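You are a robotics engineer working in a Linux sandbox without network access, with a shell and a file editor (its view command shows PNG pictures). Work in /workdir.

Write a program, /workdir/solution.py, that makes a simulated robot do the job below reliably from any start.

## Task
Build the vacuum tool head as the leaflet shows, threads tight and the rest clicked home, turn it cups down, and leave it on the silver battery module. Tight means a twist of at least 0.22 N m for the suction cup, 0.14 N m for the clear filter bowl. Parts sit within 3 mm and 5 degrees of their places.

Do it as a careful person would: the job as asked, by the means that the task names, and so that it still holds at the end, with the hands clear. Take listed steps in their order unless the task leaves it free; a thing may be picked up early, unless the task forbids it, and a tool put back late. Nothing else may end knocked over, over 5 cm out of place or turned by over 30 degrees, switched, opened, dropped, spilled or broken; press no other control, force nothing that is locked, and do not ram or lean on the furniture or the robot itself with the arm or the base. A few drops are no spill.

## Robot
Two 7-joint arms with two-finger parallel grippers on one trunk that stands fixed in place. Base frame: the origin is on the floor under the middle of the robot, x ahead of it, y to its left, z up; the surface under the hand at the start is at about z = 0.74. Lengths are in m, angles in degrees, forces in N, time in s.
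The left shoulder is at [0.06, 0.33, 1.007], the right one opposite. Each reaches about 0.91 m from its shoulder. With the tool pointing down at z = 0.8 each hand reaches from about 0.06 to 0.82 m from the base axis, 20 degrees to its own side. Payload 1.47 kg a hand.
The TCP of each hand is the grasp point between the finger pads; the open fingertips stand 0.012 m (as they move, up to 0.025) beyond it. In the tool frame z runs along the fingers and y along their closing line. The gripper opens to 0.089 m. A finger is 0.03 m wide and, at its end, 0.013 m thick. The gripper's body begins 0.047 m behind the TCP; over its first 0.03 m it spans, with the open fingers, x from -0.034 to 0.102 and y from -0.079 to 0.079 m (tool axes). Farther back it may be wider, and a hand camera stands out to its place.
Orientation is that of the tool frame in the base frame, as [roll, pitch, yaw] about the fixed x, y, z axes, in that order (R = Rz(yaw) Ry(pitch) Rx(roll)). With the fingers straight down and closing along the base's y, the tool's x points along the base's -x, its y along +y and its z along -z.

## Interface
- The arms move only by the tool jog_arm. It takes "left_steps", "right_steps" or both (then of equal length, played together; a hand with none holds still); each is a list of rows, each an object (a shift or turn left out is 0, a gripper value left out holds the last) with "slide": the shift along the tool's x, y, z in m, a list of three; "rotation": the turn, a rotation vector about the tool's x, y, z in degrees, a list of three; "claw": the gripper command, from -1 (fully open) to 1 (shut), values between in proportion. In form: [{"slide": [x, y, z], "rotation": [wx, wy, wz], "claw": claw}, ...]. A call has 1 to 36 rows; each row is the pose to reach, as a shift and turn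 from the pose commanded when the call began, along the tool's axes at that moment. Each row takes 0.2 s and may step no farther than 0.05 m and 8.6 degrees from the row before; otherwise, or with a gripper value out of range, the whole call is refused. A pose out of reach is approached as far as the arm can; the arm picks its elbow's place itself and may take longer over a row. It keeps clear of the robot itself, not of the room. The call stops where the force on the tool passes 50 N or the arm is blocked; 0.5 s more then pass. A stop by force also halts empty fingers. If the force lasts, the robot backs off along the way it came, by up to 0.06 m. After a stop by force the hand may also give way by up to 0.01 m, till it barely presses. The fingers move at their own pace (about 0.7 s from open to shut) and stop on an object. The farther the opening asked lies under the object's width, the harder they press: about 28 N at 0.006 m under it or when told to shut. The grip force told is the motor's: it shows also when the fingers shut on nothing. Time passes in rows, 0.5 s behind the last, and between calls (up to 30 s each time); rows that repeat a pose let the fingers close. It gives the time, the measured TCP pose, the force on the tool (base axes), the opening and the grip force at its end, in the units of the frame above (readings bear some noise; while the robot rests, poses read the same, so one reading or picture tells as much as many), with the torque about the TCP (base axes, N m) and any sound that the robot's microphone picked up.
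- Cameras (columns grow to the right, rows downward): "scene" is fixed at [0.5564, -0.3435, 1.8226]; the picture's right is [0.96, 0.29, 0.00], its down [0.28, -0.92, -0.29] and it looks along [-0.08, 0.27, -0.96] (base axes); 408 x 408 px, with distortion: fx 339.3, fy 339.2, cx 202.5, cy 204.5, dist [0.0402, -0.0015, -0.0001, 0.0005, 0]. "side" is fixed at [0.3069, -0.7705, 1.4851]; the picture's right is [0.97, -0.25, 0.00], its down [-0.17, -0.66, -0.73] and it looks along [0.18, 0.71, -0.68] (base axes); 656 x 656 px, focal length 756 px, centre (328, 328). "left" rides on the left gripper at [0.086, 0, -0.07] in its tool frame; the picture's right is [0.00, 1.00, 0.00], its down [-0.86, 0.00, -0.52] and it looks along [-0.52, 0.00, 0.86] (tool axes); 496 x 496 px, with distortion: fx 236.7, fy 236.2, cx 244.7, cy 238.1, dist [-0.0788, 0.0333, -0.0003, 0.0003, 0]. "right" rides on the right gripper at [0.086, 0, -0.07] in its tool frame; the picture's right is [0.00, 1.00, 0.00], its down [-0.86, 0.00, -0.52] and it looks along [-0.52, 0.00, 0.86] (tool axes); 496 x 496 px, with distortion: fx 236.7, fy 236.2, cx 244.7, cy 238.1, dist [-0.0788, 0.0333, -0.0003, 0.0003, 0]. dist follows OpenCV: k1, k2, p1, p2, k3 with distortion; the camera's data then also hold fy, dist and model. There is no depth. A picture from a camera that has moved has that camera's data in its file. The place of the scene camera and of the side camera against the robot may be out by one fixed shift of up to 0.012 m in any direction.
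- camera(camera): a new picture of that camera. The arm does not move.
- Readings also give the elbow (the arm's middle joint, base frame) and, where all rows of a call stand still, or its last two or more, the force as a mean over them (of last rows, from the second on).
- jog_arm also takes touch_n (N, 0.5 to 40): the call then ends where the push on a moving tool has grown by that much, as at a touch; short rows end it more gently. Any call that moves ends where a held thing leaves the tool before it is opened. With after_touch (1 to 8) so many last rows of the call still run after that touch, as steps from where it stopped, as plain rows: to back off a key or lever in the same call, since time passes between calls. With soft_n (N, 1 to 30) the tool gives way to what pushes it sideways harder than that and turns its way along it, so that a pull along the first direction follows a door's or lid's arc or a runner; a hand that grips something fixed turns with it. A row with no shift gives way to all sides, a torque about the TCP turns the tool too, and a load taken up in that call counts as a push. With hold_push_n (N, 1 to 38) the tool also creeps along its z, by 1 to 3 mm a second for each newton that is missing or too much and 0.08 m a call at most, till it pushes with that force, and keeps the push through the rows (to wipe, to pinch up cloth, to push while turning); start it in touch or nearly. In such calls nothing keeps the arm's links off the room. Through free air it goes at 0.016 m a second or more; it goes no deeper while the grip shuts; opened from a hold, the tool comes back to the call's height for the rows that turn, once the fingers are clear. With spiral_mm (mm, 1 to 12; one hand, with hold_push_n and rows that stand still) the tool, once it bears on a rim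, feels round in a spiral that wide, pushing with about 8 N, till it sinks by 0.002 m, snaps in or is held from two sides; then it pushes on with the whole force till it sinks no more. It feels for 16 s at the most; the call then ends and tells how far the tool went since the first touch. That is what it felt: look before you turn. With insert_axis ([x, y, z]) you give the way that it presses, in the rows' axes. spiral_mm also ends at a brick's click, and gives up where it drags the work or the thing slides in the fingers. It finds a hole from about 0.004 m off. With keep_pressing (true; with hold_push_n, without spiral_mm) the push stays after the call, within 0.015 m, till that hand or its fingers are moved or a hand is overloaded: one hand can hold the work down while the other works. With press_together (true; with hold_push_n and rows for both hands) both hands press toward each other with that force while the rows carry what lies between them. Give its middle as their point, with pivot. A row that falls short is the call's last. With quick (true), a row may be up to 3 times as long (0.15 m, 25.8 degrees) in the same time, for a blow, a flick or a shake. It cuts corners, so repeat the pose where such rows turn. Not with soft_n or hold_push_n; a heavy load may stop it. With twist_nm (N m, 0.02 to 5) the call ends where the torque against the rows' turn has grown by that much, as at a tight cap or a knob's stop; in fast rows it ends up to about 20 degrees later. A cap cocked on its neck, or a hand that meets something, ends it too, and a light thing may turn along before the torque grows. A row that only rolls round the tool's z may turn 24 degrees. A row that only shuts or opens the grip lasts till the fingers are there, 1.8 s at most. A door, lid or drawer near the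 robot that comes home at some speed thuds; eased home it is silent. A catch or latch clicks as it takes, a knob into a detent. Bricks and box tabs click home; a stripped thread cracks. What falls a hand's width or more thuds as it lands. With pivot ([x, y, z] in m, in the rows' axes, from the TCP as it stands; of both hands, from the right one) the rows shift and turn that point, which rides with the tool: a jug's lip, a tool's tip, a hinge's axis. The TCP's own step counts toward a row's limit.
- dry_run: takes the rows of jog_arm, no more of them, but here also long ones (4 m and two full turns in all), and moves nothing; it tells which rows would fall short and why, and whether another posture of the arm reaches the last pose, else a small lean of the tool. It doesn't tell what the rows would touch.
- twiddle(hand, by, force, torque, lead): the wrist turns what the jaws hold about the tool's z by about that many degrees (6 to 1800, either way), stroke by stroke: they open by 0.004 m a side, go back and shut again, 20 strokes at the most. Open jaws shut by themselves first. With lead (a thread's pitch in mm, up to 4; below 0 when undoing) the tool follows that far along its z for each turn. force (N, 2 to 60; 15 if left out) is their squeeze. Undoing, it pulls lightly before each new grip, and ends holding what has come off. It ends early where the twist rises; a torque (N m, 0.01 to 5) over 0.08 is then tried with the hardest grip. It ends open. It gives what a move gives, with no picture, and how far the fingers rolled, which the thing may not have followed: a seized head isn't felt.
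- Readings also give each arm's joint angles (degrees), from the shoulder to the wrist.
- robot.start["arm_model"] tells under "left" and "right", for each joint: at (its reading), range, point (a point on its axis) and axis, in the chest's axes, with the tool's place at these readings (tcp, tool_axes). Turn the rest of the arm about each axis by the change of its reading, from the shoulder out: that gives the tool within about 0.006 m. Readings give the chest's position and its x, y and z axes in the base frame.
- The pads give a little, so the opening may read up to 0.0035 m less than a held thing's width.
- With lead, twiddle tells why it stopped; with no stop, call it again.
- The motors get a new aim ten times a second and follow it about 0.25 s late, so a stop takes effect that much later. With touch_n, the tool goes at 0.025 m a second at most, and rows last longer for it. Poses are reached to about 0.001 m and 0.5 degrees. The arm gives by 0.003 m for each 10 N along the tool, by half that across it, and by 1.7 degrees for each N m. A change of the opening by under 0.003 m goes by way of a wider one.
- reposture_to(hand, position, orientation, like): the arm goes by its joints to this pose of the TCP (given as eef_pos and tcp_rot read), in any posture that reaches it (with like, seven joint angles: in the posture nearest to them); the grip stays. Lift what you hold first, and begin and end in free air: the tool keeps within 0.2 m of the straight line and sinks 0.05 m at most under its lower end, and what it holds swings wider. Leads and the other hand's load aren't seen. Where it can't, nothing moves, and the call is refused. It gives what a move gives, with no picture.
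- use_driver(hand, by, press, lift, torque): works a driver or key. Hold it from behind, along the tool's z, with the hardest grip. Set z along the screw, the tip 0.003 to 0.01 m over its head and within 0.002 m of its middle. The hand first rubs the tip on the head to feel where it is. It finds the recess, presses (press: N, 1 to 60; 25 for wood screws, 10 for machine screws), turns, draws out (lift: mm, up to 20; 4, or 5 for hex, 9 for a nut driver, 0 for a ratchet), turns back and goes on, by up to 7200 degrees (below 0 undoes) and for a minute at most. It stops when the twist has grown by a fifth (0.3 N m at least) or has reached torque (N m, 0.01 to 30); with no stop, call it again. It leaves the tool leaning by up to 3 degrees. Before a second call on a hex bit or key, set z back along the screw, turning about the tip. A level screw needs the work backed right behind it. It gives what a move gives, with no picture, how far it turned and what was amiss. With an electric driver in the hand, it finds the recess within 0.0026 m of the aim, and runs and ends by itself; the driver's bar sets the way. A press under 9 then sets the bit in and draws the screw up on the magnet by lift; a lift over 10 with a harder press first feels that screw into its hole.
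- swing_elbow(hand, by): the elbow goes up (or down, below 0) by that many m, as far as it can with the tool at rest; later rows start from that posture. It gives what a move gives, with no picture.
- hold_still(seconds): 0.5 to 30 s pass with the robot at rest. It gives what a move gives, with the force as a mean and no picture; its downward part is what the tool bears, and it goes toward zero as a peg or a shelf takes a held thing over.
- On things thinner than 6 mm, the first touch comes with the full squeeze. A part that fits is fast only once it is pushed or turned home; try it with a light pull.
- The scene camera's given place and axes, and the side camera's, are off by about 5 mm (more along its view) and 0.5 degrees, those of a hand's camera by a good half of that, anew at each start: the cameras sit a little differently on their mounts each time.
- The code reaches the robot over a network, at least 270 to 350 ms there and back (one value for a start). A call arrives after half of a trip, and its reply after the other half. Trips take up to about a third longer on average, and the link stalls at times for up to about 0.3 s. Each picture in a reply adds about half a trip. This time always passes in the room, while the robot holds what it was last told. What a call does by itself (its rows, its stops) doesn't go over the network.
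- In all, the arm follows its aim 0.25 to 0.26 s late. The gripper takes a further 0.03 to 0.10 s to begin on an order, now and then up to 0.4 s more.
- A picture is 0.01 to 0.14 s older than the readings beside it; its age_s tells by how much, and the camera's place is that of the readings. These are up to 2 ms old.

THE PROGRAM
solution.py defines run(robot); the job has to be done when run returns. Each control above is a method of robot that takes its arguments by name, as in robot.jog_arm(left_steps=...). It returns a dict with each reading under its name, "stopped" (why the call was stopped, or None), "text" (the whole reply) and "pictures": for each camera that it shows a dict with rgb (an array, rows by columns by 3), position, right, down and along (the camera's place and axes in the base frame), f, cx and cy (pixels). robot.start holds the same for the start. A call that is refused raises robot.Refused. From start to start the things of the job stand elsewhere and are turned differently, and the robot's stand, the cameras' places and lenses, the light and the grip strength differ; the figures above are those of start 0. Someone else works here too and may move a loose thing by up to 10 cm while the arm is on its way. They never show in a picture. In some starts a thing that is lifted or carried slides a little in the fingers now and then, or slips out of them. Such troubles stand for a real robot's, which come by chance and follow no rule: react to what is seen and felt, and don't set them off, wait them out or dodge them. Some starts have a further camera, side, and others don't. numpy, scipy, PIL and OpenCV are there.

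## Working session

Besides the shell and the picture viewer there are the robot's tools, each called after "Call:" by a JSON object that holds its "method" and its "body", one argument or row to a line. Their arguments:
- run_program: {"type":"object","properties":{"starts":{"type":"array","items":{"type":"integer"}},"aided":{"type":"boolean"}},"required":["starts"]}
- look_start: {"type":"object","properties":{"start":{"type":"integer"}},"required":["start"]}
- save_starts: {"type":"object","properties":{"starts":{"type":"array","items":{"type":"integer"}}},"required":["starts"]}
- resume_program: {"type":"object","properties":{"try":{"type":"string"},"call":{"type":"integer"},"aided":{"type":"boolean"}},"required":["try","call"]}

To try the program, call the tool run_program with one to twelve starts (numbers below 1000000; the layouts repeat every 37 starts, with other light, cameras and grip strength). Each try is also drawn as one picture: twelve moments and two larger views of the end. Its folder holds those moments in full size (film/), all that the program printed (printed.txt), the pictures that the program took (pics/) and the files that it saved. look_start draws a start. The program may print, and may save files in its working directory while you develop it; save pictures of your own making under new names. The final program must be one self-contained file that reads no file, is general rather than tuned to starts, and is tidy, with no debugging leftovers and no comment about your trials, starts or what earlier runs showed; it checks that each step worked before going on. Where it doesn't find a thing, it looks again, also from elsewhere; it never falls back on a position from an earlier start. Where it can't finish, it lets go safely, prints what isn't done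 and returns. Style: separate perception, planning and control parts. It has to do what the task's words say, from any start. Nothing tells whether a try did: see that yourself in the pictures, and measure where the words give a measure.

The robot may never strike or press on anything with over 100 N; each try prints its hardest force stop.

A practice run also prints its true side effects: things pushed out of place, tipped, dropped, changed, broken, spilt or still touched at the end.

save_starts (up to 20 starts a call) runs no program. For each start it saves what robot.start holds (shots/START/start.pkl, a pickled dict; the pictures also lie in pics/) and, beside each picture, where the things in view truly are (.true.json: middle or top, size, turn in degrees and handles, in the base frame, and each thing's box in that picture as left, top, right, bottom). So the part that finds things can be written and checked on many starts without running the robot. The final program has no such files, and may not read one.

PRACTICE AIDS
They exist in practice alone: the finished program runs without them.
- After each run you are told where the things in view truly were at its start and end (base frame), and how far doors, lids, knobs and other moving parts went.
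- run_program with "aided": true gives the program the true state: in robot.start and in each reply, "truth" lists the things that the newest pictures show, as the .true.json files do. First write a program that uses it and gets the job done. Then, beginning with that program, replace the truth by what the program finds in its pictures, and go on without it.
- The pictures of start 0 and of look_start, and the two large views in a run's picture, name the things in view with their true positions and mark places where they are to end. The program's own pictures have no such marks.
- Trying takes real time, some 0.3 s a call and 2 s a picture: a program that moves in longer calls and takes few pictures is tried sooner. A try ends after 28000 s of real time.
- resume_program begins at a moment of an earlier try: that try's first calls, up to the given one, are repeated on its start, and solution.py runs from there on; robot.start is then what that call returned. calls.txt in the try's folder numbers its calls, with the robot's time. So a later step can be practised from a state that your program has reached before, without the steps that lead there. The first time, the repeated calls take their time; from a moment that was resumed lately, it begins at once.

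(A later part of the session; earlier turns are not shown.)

```bash
cd /workdir && cat src/c_perception.py
```

```text
# ======================================================================================
# Perception
# ======================================================================================

BENCH_RGB = np.array([70.0, 105.0, 105.0])
CAMERA_IN_TOOL = Pose((0.086, 0, -0.07), np.array([[0, 1, 0], [-0.8564, 0, -0.5163], [-0.5163, 0, 0.8564]]).T)


def bench_colour(rgb):
    """The bench's colour in this picture, which sets the white balance; None if little of it shows."""
    pixels = rgb[::2, ::2].reshape(-1, 3).astype(np.float32)
    r, g, b = pixels.T
    teal = (g > 1.18 * r) & (b > 1.1 * r) & (b < 1.2 * g) & (g > 35)
    if teal.sum() < 800:
        return None
    pixels = pixels[teal]
    return np.median(pixels[pixels[:, 1] >= np.percentile(pixels[:, 1], 30)], axis=0)


def colour_labels(balanced):
    r, g, b = cv2.GaussianBlur(balanced, (0, 0), 0.7).transpose(2, 0, 1) + 6
    redness, blueness = r / g, b / g
    plain = (blueness > 0.8) & (blueness < 1.16) & (redness < 1.25)
    rules = [((redness > 1.6) & (blueness > 0.76) & (r > 45), RED),
             ((redness > 1.4) & (blueness <= 0.76) & (r > 70), ORANGE),
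             ((redness > 0.85) & (redness <= 1.4) & (blueness < 0.68) & (g > 60), YELLOW),
             ((blueness >= 1.16) & (redness < 1.0) & (b > 55), BLUE),
             ((g < 48) | (plain & (redness > 0.8) & (g < 84)), BLACK),
             (plain & (redness <= 0.8), BENCH),
             (plain & (g > 125), WHITE),
             (plain, GREY)]
    return np.select([rule for rule, _ in rules], [label for _, label in rules], OTHER).astype(np.uint8)


class View:
    """A picture with its camera. A hand camera's true place is its stated one times its mount."""

    def __init__(self, picture, mount, balance, opening=None):
        self.mount = mount
        axes = np.array([picture["right"], picture["down"], picture["along"]]).T
        self.stated = Pose(picture["position"], Rotation.from_matrix(axes).as_matrix())
        self.focal = np.array([picture["f"], picture.get("fy", picture["f"])])
        self.centre = np.array([picture["cx"], picture["cy"]])
        self.distortion = np.array(picture.get("dist", np.zeros(5)), float)
        self.image = (picture["rgb"] * (BENCH_RGB / balance)).astype(np.float32)
        self.labels = colour_labels(self.image)
        self.tool = self.gripper = None
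        if opening is not None:
            self.tool = self.stated @ CAMERA_IN_TOOL.inverse()
            self.gripper = Body(gripper_solids(opening)[:6], self.tool)

    @property
    def pose(self):
        return self.stated @ self.mount.pose

    def lens(self, seen):
        """Pixels of points given in the camera's frame."""
        flat = np.clip(seen[..., :2] / np.maximum(seen[..., 2:], 1e-3), -3, 3)
        x, y = flat[..., 0], flat[..., 1]
        r = x * x + y * y
        k1, k2, p1, p2, k3 = self.distortion
        radial = 1 + r * (k1 + r * (k2 + r * k3))
        bent = np.stack([x * radial + 2 * p1 * x * y + p2 * (r + 2 * x * x),
                         y * radial + p1 * (r + 2 * y * y) + 2 * p2 * x * y], -1)
        return bent * self.focal + self.centre

    def project(self, points):
        return self.lens(self.pose.inverse()(points))

    def on_level(self, pixel, z):
        """The point at height z that a pixel shows; None if its ray does not go down."""
        flat = (np.array(pixel, float) - self.centre) / self.focal
        flat = cv2.undistortPoints(flat.reshape(1, 1, 2), np.eye(3), self.distortion).ravel()
        pose = self.pose
        ray = pose.R @ np.r_[flat, 1]
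        return pose.p + ray * (z - pose.p[2]) / ray[2] if ray[2] < -0.2 else None

    def inside(self, pixels, border=0):
        size = np.array(self.labels.shape[::-1])
        return ((pixels >= border) & (pixels <= size - 1 - border)).all(-1)

    def shows(self, points, blockers=(), margin=MM):
        """Which points are in the picture and hidden neither by the hand nor by the blockers."""
        free, eye = self.inside(self.project(points), 4), self.pose.p
        for body in [self.gripper, *blockers] if self.gripper else blockers:
            free[free] = ~body.hides(eye, points[free], margin)
        return free

    def labels_at(self, points):
        pixels = np.rint(self.project(points)).astype(int)
        within = self.inside(pixels)
        found = np.full(within.shape, UNSEEN, np.uint8)
        found[within] = self.labels[pixels[within][:, 1], pixels[within][:, 0]]
        return found

    def paint(self, canvas, body, grow=0, by_solid=False):
        """Draws the body's solids on a canvas of the picture's size, the far ones first."""
        eye = self.pose.p
        outlines = [body.pose(solid.corners()) for solid in body.solids]
        for index in np.argsort([-np.linalg.norm(points.mean(0) - eye) for points in outlines]):
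            hull = cv2.convexHull(np.rint(self.project(outlines[index]) * 16).astype(np.int32))
            cv2.fillConvexPoly(canvas, hull, int(index) + 1 if by_solid else 1, shift=4)
            if grow:
                cv2.polylines(canvas, [hull], True, 1, thickness=2 * grow, shift=4)
        return canvas

    def masked_labels(self, blockers):
        """The colour labels, with what the hand and the blockers cover marked as unseen."""
        covered = np.zeros_like(self.labels)
        for body in [self.gripper, *blockers] if self.gripper else blockers:
            self.paint(covered, body, grow=2)
        return np.where(covered > 0, UNSEEN, self.labels)


@dataclass
class Mount:
    """How a camera sits off its stated place, in its own frame."""
    pose: Pose = field(default_factory=Pose)


# -------------------------------------------------------------------- fitting models to edges

def visible_edges(view, bodies, blockers, step):
    """The edges of the bodies that the view should show, as points and directions in the base frame."""
    eye = view.pose.p
    points, ways = [], []
    for body in bodies:
        local_eye = body.pose.inverse()(eye)
        for solid in body.solids:
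            some_points, some_ways = solid.edges(local_eye, step)
            points.append(body.pose(some_points))
            ways.append(some_ways @ body.pose.R.T)
    points, ways = np.concatenate(points), np.concatenate(ways)
    keep = view.shows(points, blockers)
    for body in bodies:
        keep[keep] = ~body.hides(eye, points[keep], -0.2 * MM)
    return points[keep], ways[keep]


def find_edges(view, points, ways, reach):
    """Searches across each model edge for the picture's edge: its pixel, the normal, and a weight."""
    pixels = view.project(points)
    along = unit(view.project(points + ways * 0.2 * MM) - pixels)
    normal = np.c_[along[:, 1], -along[:, 0]]
    offsets = np.arange(-reach - 1, reach + 1.01, 0.25)
    line = pixels[:, None] + normal[:, None] * offsets[None, :, None]
    profile = sum(cv2.remap(view.image, (line + along[:, None] * k).astype(np.float32), None, cv2.INTER_CUBIC,
                            borderMode=cv2.BORDER_REPLICATE) for k in (-1, 0, 1)) / 3
    slope, offsets = np.linalg.norm(profile[:, 4:] - profile[:, :-4], axis=2), offsets[2:-2]
    before, here, after = slope[:, :-2], slope[:, 1:-1], slope[:, 2:]
    peaks = here * ((here >= before) & (here > after))
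    best = np.arange(len(points)), (peaks * np.exp(-(offsets[1:-1] / reach) ** 2)).argmax(1)
    bend = np.minimum(before[best] - 2 * here[best] + after[best], -1e-6)
    offset = offsets[1:-1][best[1]] + 0.25 * np.clip(0.5 * (before[best] - after[best]) / bend, -1, 1)
    return pixels + normal * offset[:, None], normal, np.clip((peaks[best] - 4) / 14, 0, 1)


@dataclass
class Fit:
    pose: Pose
    support: float      # the share of the model's visible edge that the pictures bear out
    count: int          # how many edge points were in view
    mount: Pose = None


SLIDING = np.diag([0.03, 0.03, 0, 0, 0, 0])[:2]
PLANAR = np.diag([0.03, 0.03, 0, 0, 0, 0.3])[[0, 1, 5]]
MOUNT_PLAY = np.diag([0.004, 0.004, 0.008, 0.006, 0.006, 0.006])


def fit_model(views, bodies_at, start, freedom, reaches, blockers=(), step=2 * MM, free_mount=False):
    """Moves a model till its edges lie on those of the pictures.

    bodies_at gives the model's bodies at a pose. Each row of freedom is a change of pose by one
    standard deviation. reaches are the search widths in pixels, one for each round. With free_mount
    the mount that the views share is fitted too, and is left as fitted.
    """
    mount = views[0].mount
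    first_mount, split = mount.pose, len(freedom)
    x = np.zeros(split + 6 * free_mount)

    def poses(x):
        return start.varied(x[:split] @ freedom), first_mount.varied(x[split:] @ MOUNT_PLAY) if free_mount else None

    def misses(x):
        pose, mounted = poses(x)
        return np.concatenate([
            ((view.lens(((view.stated @ (mounted or view.mount.pose)).inverse() @ pose)(points)) - pixels) * normal).sum(1)
            for view, points, pixels, normal, _ in edges])

    for reach in reaches:
        pose, edges = poses(x)[0], []
        for view in views:
            points, ways = visible_edges(view, bodies_at(pose), blockers, step)
            if len(points):
                edges.append((view, pose.inverse()(points), *find_edges(view, points, ways, reach)))
        if not edges:
            return Fit(start, 0.0, 0)
        strength = np.concatenate([edge[4] for edge in edges])
        miss = misses(x)
        slopes = np.array([(misses(x + 1e-4 * axis) - miss) / 1e-4 for axis in np.eye(len(x))]).T
        change = np.zeros(len(x))
        for scale in (reach / 2, reach / 3, reach / 4, reach / 4):
            weight = strength / (1 + ((miss + slopes @ change) / scale) ** 2) ** 2
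            change = -np.linalg.solve(slopes.T @ (slopes * weight[:, None]) + np.eye(len(x)),
                                      slopes.T @ (miss * weight) + x)
        x = x + change
        if free_mount:
            mount.pose = poses(x)[1]
    support = float(np.mean((np.abs(misses(x)) < 0.8) * np.minimum(2 * strength, 1)))
    return Fit(poses(x)[0], support, len(strength))


# -------------------------------------------------------------------- the frame and the module

class Grid:
    """Square cells over the part of the room that the arms work in."""
    CELL = 0.005
    LOW, HIGH = np.array([0.2, -0.7]), np.array([1.05, 0.75])

    @classmethod
    def points(cls, z):
        x, y = (np.arange(low, high, cls.CELL) for low, high in zip(cls.LOW, cls.HIGH))
        return np.stack(np.broadcast_arrays(x[:, None], y[None, :], z), -1)

    @classmethod
    def labels(cls, view, z):
        """The view's colour labels laid on the level z."""
        pixels = view.project(cls.points(z)).astype(np.float32)
        return cv2.remap(view.masked_labels(()), pixels, None, cv2.INTER_NEAREST, borderValue=UNSEEN)


def find_rectangles(views, z, half_size, band, count):
    """Likely poses of a pale rectangle at height z with bare bench in a band around it."""
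    laid = np.array([Grid.labels(view, z) for view in views])
    seen = np.maximum((laid != UNSEEN).sum(0), 1)
    bench = ((laid == BENCH).sum(0) / seen).astype(np.float32)
    pale = (np.isin(laid, (GREY, WHITE)).sum(0) / seen).astype(np.float32)
    radius = int((np.hypot(*half_size) + band[1]) / Grid.CELL) + 1
    offsets = np.stack(np.mgrid[-radius:radius + 1, -radius:radius + 1], -1) * Grid.CELL
    yaws, scores = np.arange(0, 180, 5), []
    for yaw in yaws:
        beyond = (np.abs(offsets @ turn("z", yaw)[:2, :2]) - half_size).max(-1)
        within, around = (beyond < 0).astype(np.float32), ((beyond > band[0]) & (beyond < band[1])).astype(np.float32)
        scores.append(cv2.filter2D(pale - bench, -1, within / within.sum(), borderType=cv2.BORDER_CONSTANT)
                      + cv2.filter2D(bench - pale / 2, -1, around / around.sum(), borderType=cv2.BORDER_CONSTANT))
    best, best_yaw = np.max(scores, axis=0), yaws[np.argmax(scores, axis=0)]
    places, found = Grid.points(BENCH_Z), []
    for _ in range(count):
        cell = np.unravel_index(best.argmax(), best.shape)
        found.append(Pose(places[cell], turn("z", best_yaw[cell])))
        best[np.linalg.norm(places - places[cell], axis=-1) < 0.06] = -np.inf
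    return found


def search_frame(views, frame_at):
    """The frame's pose from wide views, or None."""
    fits = [fit_model(views, frame_at, Pose(guess.p, guess.R @ turn("z", flip)), PLANAR, (6, 4, 3, 2), step=3 * MM)
            for guess in find_rectangles(views, BENCH_Z + 0.026, (0.1, 0.049), (0.003, 0.02), 3) for flip in (0, 180)]

    def merit(fit):
        dark = [solid.surface(np.arange(12) * np.pi / 6, np.full(12, 0.7)) for solid in FRAME[5:7]]
        labels = np.concatenate([view.labels_at(fit.pose(np.concatenate(dark))) for view in views])
        return fit.support + 0.3 * np.mean(labels == BLACK) if fit.count > 80 else 0

    best = max(fits, key=merit)
    return best.pose if merit(best) > 0.4 else None


def search_module(views):
    """The battery module's pose from wide views, or None."""
    fits = [fit_model(views, lambda pose: [Body(MODULE, pose)], guess, PLANAR, (8, 5, 3, 2), step=3 * MM)
            for guess in find_rectangles(views, BENCH_Z + MODULE_HEIGHT, (0.125, 0.075), (0.004, 0.05), 2)]
    best = max(fits, key=lambda fit: fit.support * (fit.count > 80))
    return best.pose if best.support > 0.35 else None


def calibrate(views, frame_at, frame_pose):
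    """Fits a hand camera's mount and the frame's pose together, from views around the frame."""
    return fit_model(views, frame_at, frame_pose, PLANAR, (12, 9, 6, 4, 3, 2, 1.5, 1.5), free_mount=True)


# -------------------------------------------------------------------- loose parts

@dataclass(eq=False)
class Part:
    kind: Kind
    pose: Pose
    score: float = 1.0

    @property
    def body(self):
        return Body(self.kind.solids, self.pose)

    @property
    def middle(self):
        return self.pose(UP * self.kind.height / 2)

    @property
    def upright(self):
        return self.pose.R[2, 2] > 0.95


def resting_pose(kind, place, lean, yaw):
    """The part with its middle over the place, its axis leaning from upright toward the yaw."""
    R = turn("z", yaw) @ turn("y", lean)
    lowest = min((solid.corners() @ R.T)[:, 2].min() for solid in kind.solids)
    return Pose(np.r_[place[:2] - R[:2, 2] * kind.height / 2, BENCH_Z - lowest], R)


def colour_match(view, labels, part):
    """How well the part's colours and outline agree with the labels; None if it is mostly unseen."""
    if not view.inside(view.project(part.middle), 3):
        return None
    drawn = view.paint(np.zeros_like(labels), part.body, by_solid=True)
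    left, top, width, height = cv2.boundingRect(drawn)
    pad = 3 + max(width, height) // 5
    window = np.s_[max(top - pad, 0):top + height + pad, max(left - pad, 0):left + width + pad]
    drawn, labels = drawn[window], labels[window]
    depth = cv2.distanceTransform((drawn > 0).astype(np.uint8), cv2.DIST_L2, 3)
    beyond = cv2.distanceTransform((drawn == 0).astype(np.uint8), cv2.DIST_L2, 3)
    seen = labels != UNSEEN
    coloured, right = np.zeros_like(seen), np.zeros_like(seen)
    for index, solid in enumerate(part.kind.solids):
        if solid.colours:
            coloured |= (drawn == index + 1) & (depth > 1.5)
            right |= (drawn == index + 1) & np.isin(labels, solid.colours)
    around = (beyond > 1) & (beyond < pad) & seen
    if (coloured & seen).sum() < max(6, 0.6 * coloured.sum()) or around.sum() < 10:
        return None
    spill = np.mean(labels[around] == part.kind.colour)
    bench = np.mean(labels[around] == BENCH)
    return right[coloured & seen].mean() * max(1 - 1.5 * spill, 0) * min(1, 0.3 + 2 * bench)


class PartFinder:
    """Finds loose parts in a set of views, leaving out what the blockers cover."""

    def __init__(self, views, blockers):
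        self.views, self.blockers = views, blockers
        self.labels = [view.masked_labels(blockers) for view in views]

    def score(self, part):
        matches = [colour_match(view, labels, part) for view, labels in zip(self.views, self.labels)]
        matches = sorted((match for match in matches if match is not None), reverse=True)
        if not matches:
            return 0.0
        return float(np.mean(matches[:max(2, len(matches) - 1)])) * (0.9 if len(matches) == 1 < len(self.views) else 1)

    def is_gone(self, part):
        """Whether some view shows bare bench where the part should be."""
        for view, labels in zip(self.views, self.labels):
            if view.inside(view.project(part.middle), 10):
                if np.mean(labels[view.paint(np.zeros_like(labels), part.body) > 0] == BENCH) > 0.7:
                    return True
        return False

    def refine(self, part, reaches=(4, 2.5, 1.5)):
        freedom = SLIDING if abs(part.pose.R[2, 2]) > 0.95 else PLANAR
        views = [view for view in self.views if view.inside(view.project(part.middle), 3)]
        if not views:
            return Part(part.kind, part.pose, 0.0)
        fit = fit_model(views, lambda pose: [Body(part.kind.solids, pose)], part.pose, freedom, reaches,
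                        self.blockers, step=1.5 * MM)
        fitted = Part(part.kind, fit.pose)
        fitted.score = self.score(fitted) * min(1, 0.5 + fit.support)
        return fitted

    def patches(self, kind):
        """The views and centre pixels of the patches that have the kind's colour and about its size."""
        for view, labels in zip(self.views, self.labels):
            mask = cv2.morphologyEx((labels == kind.colour).astype(np.uint8), cv2.MORPH_OPEN, np.ones((2, 2)))
            _, _, stats, centres = cv2.connectedComponentsWithStats(mask)
            for area, centre in zip(stats[1:, cv2.CC_STAT_AREA], centres[1:]):
                place = view.on_level(centre, BENCH_Z + kind.height / 2)
                if place is None or (place[:2] < Grid.LOW).any() or (place[:2] > Grid.HIGH).any():
                    continue
                disc = np.pi * (kind.radius * view.focal[0] / np.linalg.norm(place - view.pose.p)) ** 2
                if 0.35 * disc < area < 10 * disc:
                    yield view, centre

    def guesses(self, kind, view, pixel, fallen):
        """Resting poses of the kind that put its colour at the pixel."""
        coloured = [solid for solid in kind.solids if kind.colour in solid.colours]
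        patch = UP * (coloured[0].z0 + coloured[-1].z1) / 2
        stances = [(0, 0)] + ([(180, 0)] + [(90, yaw) for yaw in range(0, 360, 20)] if fallen else [])
        for lean, yaw in stances:
            pose = resting_pose(kind, np.zeros(2), lean, yaw)
            yield Part(kind, pose.shifted(view.on_level(pixel, pose(patch)[2]) - pose(patch)))

    def find(self, kind, fallen=False, least=0.55):
        """All parts of the kind, the surest first; with fallen, also those lying or upside down."""
        found = []
        for view, pixel in self.patches(kind):
            guesses = list(self.guesses(kind, view, pixel, fallen))
            if any(apart(guesses[0].middle, part.middle) < 0.008 for part in found):
                continue
            for guess in guesses:
                guess.score = self.score(guess)
            fallen_ones = sorted(guesses[1:], key=lambda guess: -guess.score)[:3]
            fitted = [self.refine(guess) for guess in guesses[:1] + fallen_ones if guess.score > 0.2]
            if fitted:
                found.append(max(fitted, key=lambda part: part.score + 0.03 * part.upright))
        return distinct([part for part in found if part.score > least])


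def distinct(parts):
    """Of parts that claim the same place, keeps the surest."""
    kept = []
    for part in sorted(parts, key=lambda part: -part.score):
        if all(apart(part.middle, other.middle) > 0.8 * (part.kind.radius + other.kind.radius) for other in kept):
            kept.append(part)
    return kept


def fit_in_hand(view, kind, held):
    """Fits a held part's pose in the tool frame. It can slide and turn only along the pads."""
    x, y, z = view.tool.R.T
    freedom = np.array([[*x * MM, 0, 0, 0], [*y * 0.5 * MM, 0, 0, 0], [*z * 3 * MM, 0, 0, 0], [0, 0, 0, *y * 0.03]])
    fits = [fit_model([view], lambda pose: [Body(kind.solids, pose)], (view.tool @ held).shifted(-UP * sag * MM),
                      freedom, (4, 3, 2, 1.5, 1.5), step=MM) for sag in (0, 4, 8)]
    best = max(fits, key=lambda fit: fit.support)
    return Fit(view.tool.inverse() @ best.pose, best.support, best.count)


# -------------------------------------------------------------------- the bench and the leaflet

def bare_bench(views):
    """The cells that some view shows as bench."""
    return np.any([Grid.labels(view, BENCH_Z) == BENCH for view in views], axis=0)


def search_leaflet(views, bench, others):
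    """The leaflet's stand as a slab leaning back from its front edge; None if it does not show."""
    places = Grid.points(BENCH_Z)
    pale = np.any([np.isin(Grid.labels(view, BENCH_Z), (GREY, WHITE)) for view in views], axis=0) & ~bench
    for body in others:
        pale &= body.distance(places.reshape(-1, 3) + UP * 0.02).reshape(pale.shape) > 0.03
    pale = cv2.morphologyEx(pale.astype(np.uint8), cv2.MORPH_OPEN, np.ones((9, 9))) > 0
    front = pale[8:] & ~pale[7:-1] & bench[6:-2] & bench[:-8]
    front &= (bench[::-1].cumsum(0)[::-1].max(1) > 0)[8:, None]
    columns = np.flatnonzero(front.any(0))
    edge = places[8 + front.argmax(0)[columns], columns, :2]
    best = np.zeros((0, 2))
    for yaw in range(-30, 31):
        depth = edge @ turn("z", yaw)[:2, 0]
        together = np.abs(depth[:, None] - depth) < Grid.CELL
        if len(edge) and together.sum(1).max() > len(best):
            best, best_yaw = edge[together[together.sum(1).argmax()]], yaw
    if len(best) < 40:
        return None
    half = np.ptp(best[:, 1]) / 2 / MM + 10
    middle = np.r_[(best.min(0) + best.max(0)) / 2, BENCH_Z]
    return Body([Block((0, -half, 0), (100, half, 305))], Pose(middle, turn("z", best_yaw) @ turn("y", 29)))
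```

```bash
cd /workdir && cat src/d_planning.py src/e_control.py
```

```text
# ======================================================================================
# Planning
# ======================================================================================

ARM_LENGTH, WRIST_LENGTH, WRIST_OFFSET = 0.649, 0.247, 0.076
SWINGS = np.arange(-150, 151, 10)   # how far the camera may turn from pointing away from the shoulder
TRAVEL_Z = BENCH_Z + 0.17
HOVER = 0.05
PICK_PLAY, RELEASE_PLAY = 0.016, 0.012      # how much wider than a part the fingers open


def spare_reach(shoulder, pose):
    """How much farther the arm could stretch at this tool pose."""
    axis, outward = pose.R[:, 2], pose.p - shoulder
    wrist = pose.p - WRIST_LENGTH * axis - WRIST_OFFSET * unit(outward - axis * (outward @ axis))
    return ARM_LENGTH - float(np.linalg.norm(wrist - shoulder))


def overhead(pose):
    return pose.shifted(UP * max(TRAVEL_Z - pose.p[2], 0))


def in_reach(shoulder, pose, spare=0.01):
    """Whether the arm reaches the pose and the travelling height over it."""
    return min(spare_reach(shoulder, pose), spare_reach(shoulder, overhead(pose))) > spare


def hand_points(opening):
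    solids = gripper_solids(opening)
    return np.concatenate([solid.filled(0.007 if index < 4 else 0.016) for index, solid in enumerate(solids)])


def clearance(tool, opening, obstacles):
    """The least distance between the hand at this pose and the obstacles."""
    points = tool(hand_points(opening))
    low = points[points[:, 2] < BENCH_Z + 0.13]
    distances = [points[:, 2].min() - BENCH_Z + 0.01]
    for body in obstacles:
        tall = body.solids[0].corners()[:, 2].max() > 0.1
        if tall or (len(low) and apart(body.pose.p, tool.p) < 0.4):
            distances.append(body.distance(points if tall else low).min())
    return min(distances)


def grasp_pose(kind, foot, yaw, tilt=0.0):
    """The tool pose that holds an upright part, its lowest finger corner staying over the part's foot."""
    inset = 0.008
    cos, sin = np.cos(np.radians(tilt)), abs(np.sin(np.radians(tilt)))
    height = foot[2] + inset * cos + max(kind.grip, 0.004 + FINGER_HALF_WIDTH * sin)
    pads = tool_pose((foot[0], foot[1], height), yaw, tilt)
    return pads.shifted(-pads.R[:, 2] * (fingertip(kind.width) - inset))


@dataclass
class Approach:
    """A way for a hand to get at a place."""
    hand: object
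    yaw: float
    tilt: float
    cost: float


def best_approach(hand, pose_at, opening, obstacles, tilts=(0,)):
    """The yaw and tilt, of those in reach, that leave the most room with the least turning; or None."""
    outward = heading(pose_at(0, 0).p - hand.shoulder)
    best = None
    for tilt in tilts:
        for swing in sorted(SWINGS, key=abs):
            effort = abs(swing) / 400 + abs(tilt) / 40
            pose = pose_at(outward + swing, tilt)
            if (best is None or effort < best.cost) and in_reach(hand.shoulder, pose):
                room = clearance(pose, opening, obstacles)
                cost = effort + 1.5 * max(1 - room / 0.012, 0) ** 2
                if room > 0.001 and (best is None or cost < best.cost):
                    best = Approach(hand, outward + swing, tilt, cost)
    return best


def free_spots(bench, obstacles, near):
    """Places on the bench with room around them, the roomy ones near the given point first."""
    closed = cv2.morphologyEx(bench.astype(np.uint8), cv2.MORPH_CLOSE, np.ones((11, 11)))
    inland = cv2.distanceTransform(closed, cv2.DIST_L2, 3) * Grid.CELL > 0.05
    spots = Grid.points(BENCH_Z)[::4, ::4][(inland & bench)[::4, ::4]]
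    room = np.min([body.distance(spots + UP * 0.02) for body in obstacles], axis=0)
    cost = np.linalg.norm(spots - near, axis=1) + 6 * np.maximum(0.07 - room, 0)
    return [spots[index] for index in np.argsort(cost) if room[index] > 0.035]


def longest_arc(free):
    """The longest run of SWINGS that are free, as (highest, lowest); tightening goes from the first to the second."""
    best, first = (0, 0), None
    for swing, is_free in zip(SWINGS, free):
        first = (swing if first is None else first) if is_free else None
        if is_free and swing - first > best[0] - best[1]:
            best = (swing, first)
    return best


def turning_poses(hand, pose_at):
    outward = heading(pose_at(0).p - hand.shoulder)
    return [pose_at(outward + swing) for swing in SWINGS]


def arms_apart(one, pose, other, other_pose):
    """The least horizontal distance between the lines from two wrists to their shoulders."""
    shares = np.linspace(0, 1, 20)[:, None]
    a, b = (((tool.p - WRIST_LENGTH * tool.R[:, 2]) * (1 - shares) + hand.shoulder * shares)[:, :2]
            for hand, tool in ((one, pose), (other, other_pose)))
    return np.linalg.norm(a[:, None] - b, axis=2).min()


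@dataclass
class Tightening:
    """Which hand turns a part and through which swings, and how the other holds the frame by an anchor."""
    turner: object
    arc: tuple
    anchor: Part
    hold: Approach
    merit: float


def plan_tightening(part, anchors, hands, obstacles):
    """The ways to tighten the part while the other hand holds one of the anchors, the best first."""
    plans, opening = [], part.kind.width + RELEASE_PLAY
    for turner, holder in (hands, hands[::-1]):
        poses = turning_poses(turner, lambda yaw: grasp_pose(part.kind, part.pose.p, yaw))
        if not in_reach(turner.shoulder, poses[0], 0.002):
            continue
        free = np.array([clearance(pose, opening, obstacles) > 0.003 for pose in poses])
        swept = np.concatenate([pose(hand_points(opening)[::3]) for pose in poses])
        for anchor, tilt, swing in product(anchors, (0, 25, 40, 55), range(-90, 91, 30)):
            yaw, gap = heading(anchor.pose.p - holder.shoulder) + swing, anchor.kind.width + PICK_PLAY
            hold = grasp_pose(anchor.kind, anchor.pose.p, yaw, tilt)
            between = arms_apart(turner, poses[0], holder, hold)
            if between < 0.15 or not in_reach(holder.shoulder, hold, 0.015):
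                continue
            room = clearance(hold, gap, obstacles)
            if room < 0.004:
                continue
            gaps = Body(gripper_solids(gap), hold).distance(swept).reshape(len(poses), -1).min(1)
            arc = longest_arc(free & (gaps > 0.03))
            merit = (min(arc[0] - arc[1], 170) + 400 * min(between, 0.25) + 5000 * min(room, 0.007)
                     - abs(swing) / 4 - tilt / 2)
            if arc[0] - arc[1] >= 40:
                plans.append(Tightening(turner, arc, anchor, Approach(holder, yaw, tilt, 0), merit))
    return sorted(plans, key=lambda plan: -plan.merit)


# ======================================================================================
# Control
# ======================================================================================

class Link:
    """The robot's controls, with the latest readings and the sounds heard."""

    def __init__(self, robot):
        self.robot, self.readings, self.sounds = robot, robot.start, ""

    def call(self, control, **arguments):
        try:
            self.readings = getattr(self.robot, control)(**arguments)
        except self.robot.Refused as refusal:
            raise Setback(f"{control} was refused: {refusal}") from refusal
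        self.sounds += f" {self.readings.get('heard', '')}"
        return self.readings


def row(step, opening=None):
    """A jog_arm row for a step in the tool's frame."""
    fields = {"slide": step.p.tolist(), "rotation": Rotation.from_matrix(step.R).as_rotvec(degrees=True).tolist()}
    if opening is not None:
        fields["claw"] = float(np.clip(1 - 2 * opening / FULL_OPENING, -1, 1))
    return fields


def line(start, goal, step, spin=0.0):
    """Poses along a straight line; spin is the part of the turn that goes about the vertical."""
    spun = Pose(start.p, turn("z", spin) @ start.R)
    change = spun.change_to(goal)
    count = 1 + int(max(np.linalg.norm(change[:3]) / step, (abs(spin) + np.degrees(np.linalg.norm(change[3:]))) / 8))
    poses = []
    for share in np.arange(1, count + 1) / count:
        pose = spun.varied(share * change)
        poses.append(Pose(pose.p, turn("z", (share - 1) * spin) @ pose.R))
    return poses


class Hand:
    """One arm with its gripper and camera."""

    def __init__(self, link, name):
        self.link, self.name = link, name
        self.side = 1 if name == "left" else -1
        start = link.robot.start
        self.shoulder = np.array(start["chest position"]) + start["arm_model"][name]["point"][0]
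        self.parking = tool_pose((0.33, self.side * 0.48, BENCH_Z + 0.31), self.side * 30)
        self.mount, self.balance = Mount(), BENCH_RGB
        self.aim = self.pose    # estimate of the commanded pose, which rows are counted from

    # ---------------------------------------------------------------- sensing

    def read(self, key):
        return self.link.readings[f"{self.name}_{key}"]

    @property
    def pose(self):
        return Pose(self.read("eef_pos"), turn("xyz", self.read("tcp_rot")))

    @property
    def opening(self):
        return self.read("opening")

    @property
    def body(self):
        return Body(gripper_solids(self.opening), self.pose)

    def swing_of(self, pose):
        """How far the camera is turned from pointing away from the shoulder."""
        return wrap(heading(pose.R[:, 1]) + 90 - heading(pose.p - self.shoulder))

    def push(self):
        """The mean upward force on the resting tool."""
        return self.link.call("hold_still", seconds=0.8)[f"{self.name}_mean force"][2]

    def twist(self, samples=8):
        """The mean torque on the resting tool against a tightening turn."""
        return float(np.mean([self.link.call("hold_still", seconds=0.5)[f"{self.name}_wrist_torque"][2]
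                              for _ in range(samples)]))

    def view_of(self, picture):
        balance = bench_colour(picture["rgb"])
        self.balance = self.balance if balance is None else balance
        return View(picture, self.mount, self.balance, self.opening)

    def look(self):
        return self.view_of(self.link.robot.camera(camera=self.name)["pictures"][self.name])

    # ---------------------------------------------------------------- moving

    def play(self, steps, opening=None, **options):
        """Plays steps from the commanded pose as one call; tells why they were stopped, if they were."""
        stopped = self.link.call("jog_arm", **{f"{self.name}_steps": [row(step, opening) for step in steps]},
                                 **options)["stopped"]
        meant = self.aim @ steps[-1]
        error = meant.change_to(self.pose)
        arrived = not stopped and np.linalg.norm(error[:3]) < 2 * MM and np.linalg.norm(error[3:]) < 0.02
        self.aim = meant.varied(0.4 * error) if arrived else self.pose
        return stopped

    def follow(self, poses, opening=None, **options):
        """Moves through the poses, one for each row."""
        for first in range(0, len(poses), 20):
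            back = self.aim.inverse()
            stopped = self.play([back @ pose for pose in poses[first:first + 20]], opening, **options)
            if stopped or np.linalg.norm(self.pose.p - poses[first:first + 20][-1].p) > 0.012:
                return stopped or "it fell short"
        return None

    def move(self, goal, opening=None, step=0.025, **options):
        return self.follow(line(self.aim, goal, step), opening, **options)

    def feel_to(self, goal, force=4.0, step=0.004):
        """Moves slowly toward the goal; tells whether a touch ended the move."""
        return bool(self.move(goal, step=step, touch_n=force))

    def settle(self, goal):
        """Moves to a goal close by, and corrects what is left sideways."""
        for _ in range(3):
            if self.follow(line(self.aim, goal, 0.004) + [goal], touch_n=5):
                raise Setback(f"the {self.name} hand met something")
            if apart(self.pose.p, goal.p) < 0.5 * MM:
                return

    def rise(self, height=None):
        goal = overhead(self.aim) if height is None else self.aim.shifted(UP * height)
        stopped = goal.p[2] > self.aim.p[2] + MM and self.move(goal, step=0.015)
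        if stopped:
            raise Setback(f"the {self.name} hand was stopped on its way up: {stopped}")

    def travel(self, goal, opening=None):
        """Goes up, across at a safe height, turning the way that the wrist allows, and feels its way down."""
        self.rise()
        up, over = self.aim, overhead(goal)
        spin = (self.swing_of(over) - self.swing_of(up)
                + wrap(heading(over.p - self.shoulder) - heading(up.p - self.shoulder)))
        stopped = self.follow(line(up, over, 0.03, spin), opening)
        if not stopped and over.p[2] > goal.p[2] + MM:
            stopped = self.move(goal, step=0.01, touch_n=6)
        if not stopped and np.linalg.norm(self.pose.p - goal.p) > 0.004:
            stopped = self.move(goal)
        if stopped or np.linalg.norm(self.pose.p - goal.p) > 0.004:
            raise Setback(f"the {self.name} hand did not get there: {stopped or 'it fell short'}")

    def reposture(self, goal):
        """Goes by the joints, in free air, into the posture with the elbow up."""
        like = [-self.side * heading(goal.p - self.shoulder), 0, 0, 110, 0, 70, 0]
        self.link.call("reposture_to", hand=self.name, position=goal.p.tolist(), like=[float(x) for x in like],
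                       orientation=Rotation.from_matrix(goal.R).as_euler("xyz", degrees=True).tolist())
        self.aim = self.pose

    def park(self):
        if np.linalg.norm(self.pose.p - self.parking.p) > 0.02:
            self.travel(self.parking)

    def roll(self, degrees, step=22.0, pitch=0.0, **options):
        """Turns about the tool's axis, following a thread; tells why it was stopped, if it was."""
        calls = 1 + int(abs(degrees) / min(160, 30 * step))
        count = 1 + int(abs(degrees) / calls / step)
        angles = np.arange(1, count + 1) * degrees / calls / count
        for _ in range(calls):
            stopped = self.play([Pose(UP * pitch * angle / 360, turn("z", angle)) for angle in angles], **options)
            if stopped:
                return stopped
        return None

    def set_opening(self, opening):
        self.play([Pose()], opening)

    def grasp(self, width):
        """Shuts the fingers and makes sure that they hold something that wide."""
        self.set_opening(0)
        if not self.holds(width):
            raise Setback(f"the {self.name} hand shut to {self.opening / MM:.0f} mm instead of {width / MM:.0f}")

    def holds(self, width):
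        return -0.0045 < self.opening - width < 0.003


@dataclass
class Grip:
    """A part in a hand; held is its pose in the tool frame."""
    hand: Hand
    kind: Kind
    held: Pose

    @property
    def pose(self):
        return self.hand.pose @ self.held

    @property
    def body(self):
        return Body(self.kind.solids, self.pose)

    @property
    def height(self):
        """Of the part's foot over the bench, in millimetres."""
        return (self.pose.p[2] - BENCH_Z) / MM

    def tool_at(self, foot, yaw):
        """The tool pose that stands the part upright on a point."""
        return Pose(foot, turn("z", yaw)) @ self.held.inverse()

    def check(self):
        if not self.hand.holds(self.kind.width):
            raise Setback(f"the {self.kind.name} is no longer in the hand")
```

```bash
cd /workdir && cat src/f_job.py; cat e6.py
```

```text
# ======================================================================================
# The job
# ======================================================================================

class Scene:
    """What is known of the things on the bench."""

    def __init__(self):
        self.seats = leaflet_seats()
        self.frame = self.module = self.leaflet = self.bench = None
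        self.parts = []

    def seated(self, seat, frame=None):
        return Part(seat.kind, (frame or self.frame) @ Pose(seat.point(seat.height)))

    def assembly_at(self, frame):
        return [Body(FRAME, frame)] + [self.seated(seat, frame).body for seat in self.seats if seat.height]

    @property
    def fixtures(self):
        return self.assembly_at(self.frame) + [Body(MODULE, self.module)]

    def obstacles(self, but=None):
        loose = [part.body for part in self.parts if part is not but]
        return self.fixtures + loose + ([self.leaflet] if self.leaflet else [])

    def loose(self, kind):
        return [part for part in self.parts if part.kind is kind]

    def missing(self, kind):
        return sum(seat.kind is kind and not seat.height for seat in self.seats) - len(self.loose(kind))

    def track_frame(self, view, blockers=()):
        """Follows the frame through small moves; tells whether it is still about where it was."""
        blockers = [*blockers, *(part.body for part in self.parts), Body(MODULE, self.module)]
        for reaches in ((6, 4, 2.5, 1.5), (20, 14, 9, 6, 4, 2.5, 1.5)):
            fit = fit_model([view], self.assembly_at, self.frame, PLANAR, reaches, blockers)
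            note('frame', self.frame.change_to(fit.pose)[[0, 1, 5]] * 1000, '%.2f' % fit.support, fit.count)  # DEV
            if fit.support > 0.5 and fit.count > 100:
                self.frame = fit.pose
                return True
        return False

    def update_parts(self, views, fallen=False):
        """Forgets the parts whose places are bare and looks for those that are missing."""
        finder = PartFinder(views, self.fixtures)
        self.parts = [part for part in self.parts if not finder.is_gone(part)]
        found = distinct([part for kind in KINDS if self.missing(kind) > 0 for part in finder.find(kind, fallen)])
        for part in found:
            if self.missing(part.kind) > 0 and len(distinct(self.parts + [part])) > len(distinct(self.parts)):
                self.parts.append(part)
                note('found', part.kind.name, part.middle * 1000, '%.2f' % part.score, part.pose.R[:, 2])  # DEV


class Job:
    def __init__(self, robot):
        self.link = Link(robot)
        self.left, self.right = self.hands = Hand(self.link, "left"), Hand(self.link, "right")
        self.scene = Scene()
        self.grip = None

    def other(self, hand):
        return self.right if hand is self.left else self.left

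    # ---------------------------------------------------------------- looking

    def wide_views(self, hand):
        places = [(0.47, 0.33), (0.66, 0.26), (0.55, 0.07)] if hand is self.left else [(0.47, -0.33), (0.6, -0.1)]
        self.other(hand).park()
        views = []
        for x, y in places:
            place = np.array([x, y, BENCH_Z + 0.31])
            hand.travel(tool_pose(place, heading(place - hand.shoulder), 25), FULL_OPENING)
            views.append(hand.look())
        return views

    def views_around(self, hand, point):
        views = []
        outward = heading(point - hand.shoulder)
        for swing, tilt in ((-85, 0), (0, 25), (85, 0)):
            pose = tool_pose((*point[:2], TRAVEL_Z), outward + swing, tilt)
            pose = pose.shifted(-turn("z", outward + swing)[:, 0] * 0.025)
            while not in_reach(hand.shoulder, pose, 0.025):
                pose = pose.shifted(-turn("z", outward)[:, 0] * 0.01)
            hand.travel(pose, FULL_OPENING)
            views.append(hand.look())
        return views

    def survey(self):
        scene, start = self.scene, self.link.robot.start["pictures"]
        views = {hand: [hand.view_of(start[hand.name])] if hand.name in start else [] for hand in self.hands}
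        for hand in self.hands:
            hand.reposture(hand.parking)
        for hand in (self.right, self.left):
            views[hand] += self.wide_views(hand)
            scene.frame = scene.frame or search_frame(views[hand], scene.assembly_at)
            close = self.views_around(hand, scene.frame.p)
            fit = calibrate(close + views[hand][-1:], scene.assembly_at, scene.frame)
            note('calibrated', hand.name, hand.mount.pose.p * 1000, fit.pose.p * 1000, fit.pose.yaw, fit.support)  # DEV
            scene.frame = fit.pose
        wide = views[self.left] + views[self.right]
        scene.module = search_module(wide)
        scene.bench = bare_bench(wide)
        scene.leaflet = search_leaflet(wide, scene.bench, scene.fixtures)
        scene.update_parts(wide)

    def look_again(self):
        """Finds the frame and all loose parts anew."""
        scene = self.scene
        views = self.wide_views(self.right) + self.wide_views(self.left)
        fit = fit_model(views, scene.assembly_at, scene.frame, PLANAR, (4, 3, 2, 1.5))
        scene.frame = fit.pose if fit.support > 0.5 else search_frame(views, scene.assembly_at) or scene.frame
        scene.parts = []
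        scene.update_parts(views, fallen=True)

    # ---------------------------------------------------------------- fetching parts

    def ways_to_take(self, parts, hands, tilts):
        """Pairs of a part and an approach to it, the easiest first."""
        ways = []
        for part, hand in product(parts, hands):
            way = best_approach(hand, lambda yaw, tilt: grasp_pose(part.kind, part.pose.p, yaw, tilt),
                                part.kind.width + PICK_PLAY, self.scene.obstacles(but=part), tilts)
            if way:
                way.cost += np.linalg.norm(hand.pose.p - part.pose.p)
                ways.append((part, way))
        return sorted(ways, key=lambda pair: pair[1].cost)

    def take(self, part, way):
        """Looks at the part once more from just above, and picks it up."""
        scene, hand, kind = self.scene, way.hand, part.kind
        note('TAKE', kind.name, hand.name, part.pose.p * 1000, 'yaw %.0f tilt %.0f cost %.2f' % (way.yaw, way.tilt, way.cost))  # DEV
        self.other(hand).park()
        hand.travel(grasp_pose(kind, part.pose.p, way.yaw, way.tilt).shifted(UP * HOVER), kind.width + PICK_PLAY)
        view = hand.look()
        seen = PartFinder([view], scene.fixtures).refine(part, (6, 4, 2.5, 1.5))
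        note('seen', (seen.pose.p - part.pose.p)[:2] * 1000, '%.2f' % seen.score)  # DEV
        scene.update_parts([view])
        if seen.score < 0.4 or part not in scene.parts:
            raise Setback(f"the {kind.name} is not where it was")
        grasp = grasp_pose(kind, seen.pose.p, way.yaw, way.tilt)
        if clearance(grasp, kind.width + PICK_PLAY, scene.obstacles(but=part)) < 0.5 * MM:
            raise Setback(f"something is in the way of the {kind.name}")
        above = grasp.shifted(UP * 0.04)
        if hand.follow(line(hand.aim, above, 0.004) + line(above, grasp, 0.005) + [grasp], touch_n=5):
            raise Setback(f"the fingers met something at the {kind.name}")
        hand.grasp(kind.width)
        held = hand.pose.inverse() @ Pose(seen.pose.p, turn("z", way.yaw))
        held.p[1] = 0
        scene.parts.remove(part)
        self.grip = Grip(hand, kind, held)
        hand.rise()

    def refit_grip(self, view):
        """Measures how the part sits in the fingers now."""
        grip = self.grip
        grip.check()
        fit = fit_in_hand(view, grip.kind, grip.held)
        change = grip.held.change_to(fit.pose)
        note('in hand', change[:3] * 1000, 'tilt %.1f' % np.degrees(change[4]), '%.2f' % fit.support, fit.count)  # DEV
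        if fit.support < 0.4:
            raise Setback(f"the {grip.kind.name} sits askew in the fingers")
        if np.linalg.norm(change[:3]) > 1.5 * MM:
            grip.held = Pose(fit.pose.p, grip.held.R)

    def set_down(self, takers, near):
        """Stands the held part on a free spot where one of the takers can get it from straight above."""
        scene, grip = self.scene, self.grip
        hand, kind, opening = grip.hand, grip.kind, grip.kind.width + RELEASE_PLAY
        for spot in free_spots(scene.bench, scene.obstacles(), near):
            if any(in_reach(taker.shoulder, grasp_pose(kind, spot, 0), 0.03) for taker in takers):
                way = best_approach(hand, lambda yaw, _: grip.tool_at(spot, yaw), opening, scene.obstacles())
                if way and way.cost < 0.5:
                    break
        else:
            raise Trouble(f"there is no room to put the {kind.name} down")
        note('SET DOWN', spot * 1000, way.yaw)  # DEV
        hand.travel(grip.tool_at(spot + UP * HOVER, way.yaw))
        grip.check()
        hand.feel_to(grip.tool_at(spot - UP * 0.006, way.yaw), force=3)
        grip.check()
        scene.parts.append(Part(kind, Pose((*grip.pose.p[:2], BENCH_Z))))
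        self.release()

    def release(self):
        hand, kind, self.grip = self.grip.hand, self.grip.kind, None
        hand.set_opening(kind.width + RELEASE_PLAY)
        hand.rise()

    def fetch(self, seat):
        """Gets a part for the seat into a hand that reaches the seat, held from straight above."""
        scene, kind = self.scene, seat.kind
        over_seat = grasp_pose(kind, scene.frame(seat.point(seat.mouth)), 0)
        takers = [hand for hand in self.hands if in_reach(hand.shoulder, over_seat, 0.015)]
        takers = takers or [max(self.hands, key=lambda hand: spare_reach(hand.shoulder, over_seat))]
        standing = [part for part in scene.loose(kind) if part.upright]
        direct = self.ways_to_take(standing, takers, (0,))
        if not direct:
            relayed = self.ways_to_take(standing, self.hands, (0, 15, 25, 35, 45))
            if not relayed:
                raise Setback(f"no {kind.name} can be reached")
            part, way = relayed[0]
            self.take(part, way)
            self.set_down(takers, (part.pose.p + scene.frame.p) / 2)
            direct = self.ways_to_take(scene.parts[-1:], takers, (0,))
            if not direct:
                raise Setback(f"the {kind.name} cannot be reached from above")
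        self.take(*direct[0])

    # ---------------------------------------------------------------- fitting parts

    def tool_over(self, seat, height, yaw):
        return self.grip.tool_at(self.scene.frame(seat.point(height)), yaw)

    def lower_into(self, seat, yaw):
        """Lines the held part up with its seat and feels its way down till it rests there."""
        grip, hand, rest = self.grip, self.grip.hand, seat.home + seat.thread
        for _ in range(3):
            hand.travel(self.tool_over(seat, max(seat.mouth + 18, 62), yaw))
            view = hand.look()
            self.refit_grip(view)
            if not self.scene.track_frame(view, [grip.body]):
                raise Setback("the frame is not where it was")
            hand.settle(self.tool_over(seat, seat.mouth + 4, yaw))
            self.link.sounds, before = "", np.inf
            while grip.height > rest + 1.5 and grip.height < before - 1:
                before = grip.height
                hand.feel_to(self.tool_over(seat, rest - 4, yaw), force=3, step=0.002)
                grip.check()
            note('rests at %.1f of %.1f' % (grip.height, rest), self.link.sounds)  # DEV
            if grip.height < rest + 2.5 or "snap" in self.link.sounds:
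                return
        raise Setback(f"the {seat.kind.name} does not go in")

    def is_fast(self, hand):
        """Tries what the hand holds with a light pull."""
        start = hand.aim
        pushed = hand.push()
        hand.move(start.shifted(UP * (1.6 + pushed / 2) * MM))
        pull = -hand.push()
        hand.move(start.shifted(UP * pushed / 2 * MM))
        note('pull %.1f after push %.1f' % (pull, pushed))  # DEV
        return pull > 1.0

    def click_home(self):
        hand = self.grip.hand
        for _ in range(3):
            if "snap" in self.link.sounds:
                return
            hand.feel_to(hand.aim.shifted(-UP * 0.006), force=7, step=0.001)
            note('pressed to %.1f' % self.grip.height, self.link.sounds)  # DEV
        if "snap" not in self.link.sounds and not self.is_fast(hand):
            raise Setback(f"the {self.grip.kind.name} does not click home")

    def place(self, seat):
        """Puts the held part on its seat: clicked home, or with its thread started."""
        grip, hand, kind = self.grip, self.grip.hand, seat.kind
        obstacles, opening = self.scene.obstacles(), kind.width + RELEASE_PLAY
        if kind.torque:
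            poses = turning_poses(hand, lambda yaw: self.tool_over(seat, seat.home + seat.thread, yaw))
            arc = longest_arc([clearance(pose, opening, obstacles) > 0.003 for pose in poses])
            self.lower_into(seat, heading(poses[0].p - hand.shoulder) + arc[0])
            hand.roll(arc[0] - arc[1], 12, kind.pitch)
            note('arc', arc)  # DEV
            if not self.is_fast(hand):
                raise Setback(f"the thread of the {kind.name} has not caught")
            seat.height = seat.home + seat.thread - kind.pitch / MM * (arc[0] - arc[1]) / 360
        else:
            way = best_approach(hand, lambda yaw, _: self.tool_over(seat, seat.home, yaw), opening, obstacles)
            if way is None:
                raise Setback(f"there is no way to the seat of the {kind.name}")
            self.lower_into(seat, way.yaw)
            if kind.clicks:
                self.click_home()
            seat.height = seat.home
        self.release()

    # ---------------------------------------------------------------- tightening

    def anchors_for(self, seat):
        """What the other hand can hold the frame by: the studs far from the seat, or their cups."""
        scene, anchors = self.scene, []
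        for stud in scene.seats:
            if stud.kind is CUP and apart(stud.at, seat.at) > 100:
                bare = Part(BARE_STUD, scene.frame @ Pose(stud.point(PLATE_TOP)))
                anchors.append(scene.seated(stud) if stud.height else bare)
        return anchors

    def close_on(self, hand, part, yaw, tilt, play):
        """Brings the open fingers around something on the frame, looking at the frame on the way."""
        scene = self.scene
        on_frame = scene.frame.inverse() @ part.pose
        hand.travel(grasp_pose(part.kind, part.pose.p, yaw, tilt).shifted(UP * HOVER), part.kind.width + play)
        if not scene.track_frame(hand.look(), [self.other(hand).body]):
            raise Setback("the frame is not where it was")
        grasp = grasp_pose(part.kind, scene.frame(on_frame.p), yaw, tilt)
        above = grasp.shifted(UP * 0.035)
        if hand.follow(line(hand.aim, above, 0.004) + line(above, grasp, 0.005) + [grasp], touch_n=5):
            raise Setback(f"the fingers met something at the {part.kind.name}")

    def tighten(self, seat):
        scene, kind = self.scene, seat.kind
        part = scene.seated(seat)
        plans = plan_tightening(part, self.anchors_for(seat), self.hands, scene.obstacles())
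        if not plans:
            raise Trouble(f"the hands cannot both get at the frame to tighten the {kind.name}")
        plan = plans[0]
        turner, holder = plan.turner, plan.hold.hand
        note('TIGHTEN', kind.name, seat.at, turner.name, plan.arc, plan.anchor.pose.p * 1000, plan.hold.yaw, plan.hold.tilt, plan.merit)  # DEV
        turner.park()
        self.close_on(holder, plan.anchor, plan.hold.yaw, plan.hold.tilt, PICK_PLAY)
        holder.grasp(plan.anchor.kind.width)
        self.close_on(turner, scene.seated(seat), heading(part.pose.p - turner.shoulder) + plan.arc[0], 0, RELEASE_PLAY)
        self.screw_down(turner, seat, plan.arc)
        turner.set_opening(kind.width + RELEASE_PLAY)
        holder.set_opening(plan.anchor.kind.width + PICK_PLAY)
        turner.rise()
        holder.rise()


def rel(robot,kind,p):
    T=robot.log[-1][2]['truth']; f=[x['yaw'] for x in T if 'frame' in x['name']]
    y=[x['yaw'] for x in T if x['name']==kind.name and apart(x['centre'],p)<0.02]
    return '%d/%d'%((y[0]-f[0])%360,f[0]) if y and f else '?'
def screw_down(self,hand,seat,arc):
    robot=self.link.robot; kind=seat.kind; total=0
    for stroke in range(20):
        hand.roll(-(arc[0]-hand.swing_of(hand.pose))); hand.grasp(kind.width); y=hand.swing_of(hand.pose)
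        fast=total+arc[0]-arc[1]<(500 if kind is BOWL else 950)
        st=hand.roll(arc[0]-arc[1],22 if fast else 5,kind.pitch,twist_nm=0.1); total+=y-hand.swing_of(hand.pose)
        g=hand.read('grip_force'); o=hand.opening
        hand.set_opening(kind.width+RELEASE_PLAY)
        if st and not fast: break
    note('total',total,'grip',g,o,rel(robot,kind,hand.pose.p))
    for thr in (0.12,0.16,0.2,0.24,0.28,0.33,0.4,0.5):
        if hand.swing_of(hand.pose)-arc[1]<30 or hand.opening>kind.width+0.005:
            hand.set_opening(kind.width+RELEASE_PLAY); hand.roll(-(arc[0]-hand.swing_of(hand.pose))); hand.grasp(kind.width)
        y=hand.swing_of(hand.pose); st=hand.roll(24,1.5,kind.pitch,twist_nm=thr); t0=hand.read('wrist_torque')[2]
        note('thr',thr,'stop',bool(st),'turned %.1f'%(y-hand.swing_of(hand.pose)),'t0',t0,'t %.2f'%hand.twist(3),rel(robot,kind,hand.pose.p),self.link.sounds.strip()); self.link.sounds=''
        if not st and thr>0.2: break
    hand.set_opening(kind.width+RELEASE_PLAY); hand.roll(-((arc[0]+arc[1])/2-hand.swing_of(hand.pose)))
    r=self.link.call('twiddle',hand=hand.name,by=30,force=60,torque=0.4,lead=kind.pitch/MM); hand.aim=hand.pose
    note('twiddle',{k:v for k,v in r.items() if not k.startswith(('left','right','chest','truth','text','pic'))},rel(robot,kind,hand.pose.p))
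    seat.height=seat.home
Job.screw_down=screw_down
def experiment(robot):
    j=Job(robot); j.survey(); S=j.scene.seats
    for i in (6,10,1):
        j.fetch(S[i]); j.place(S[i])
        if i!=6: j.tighten(S[i])
```

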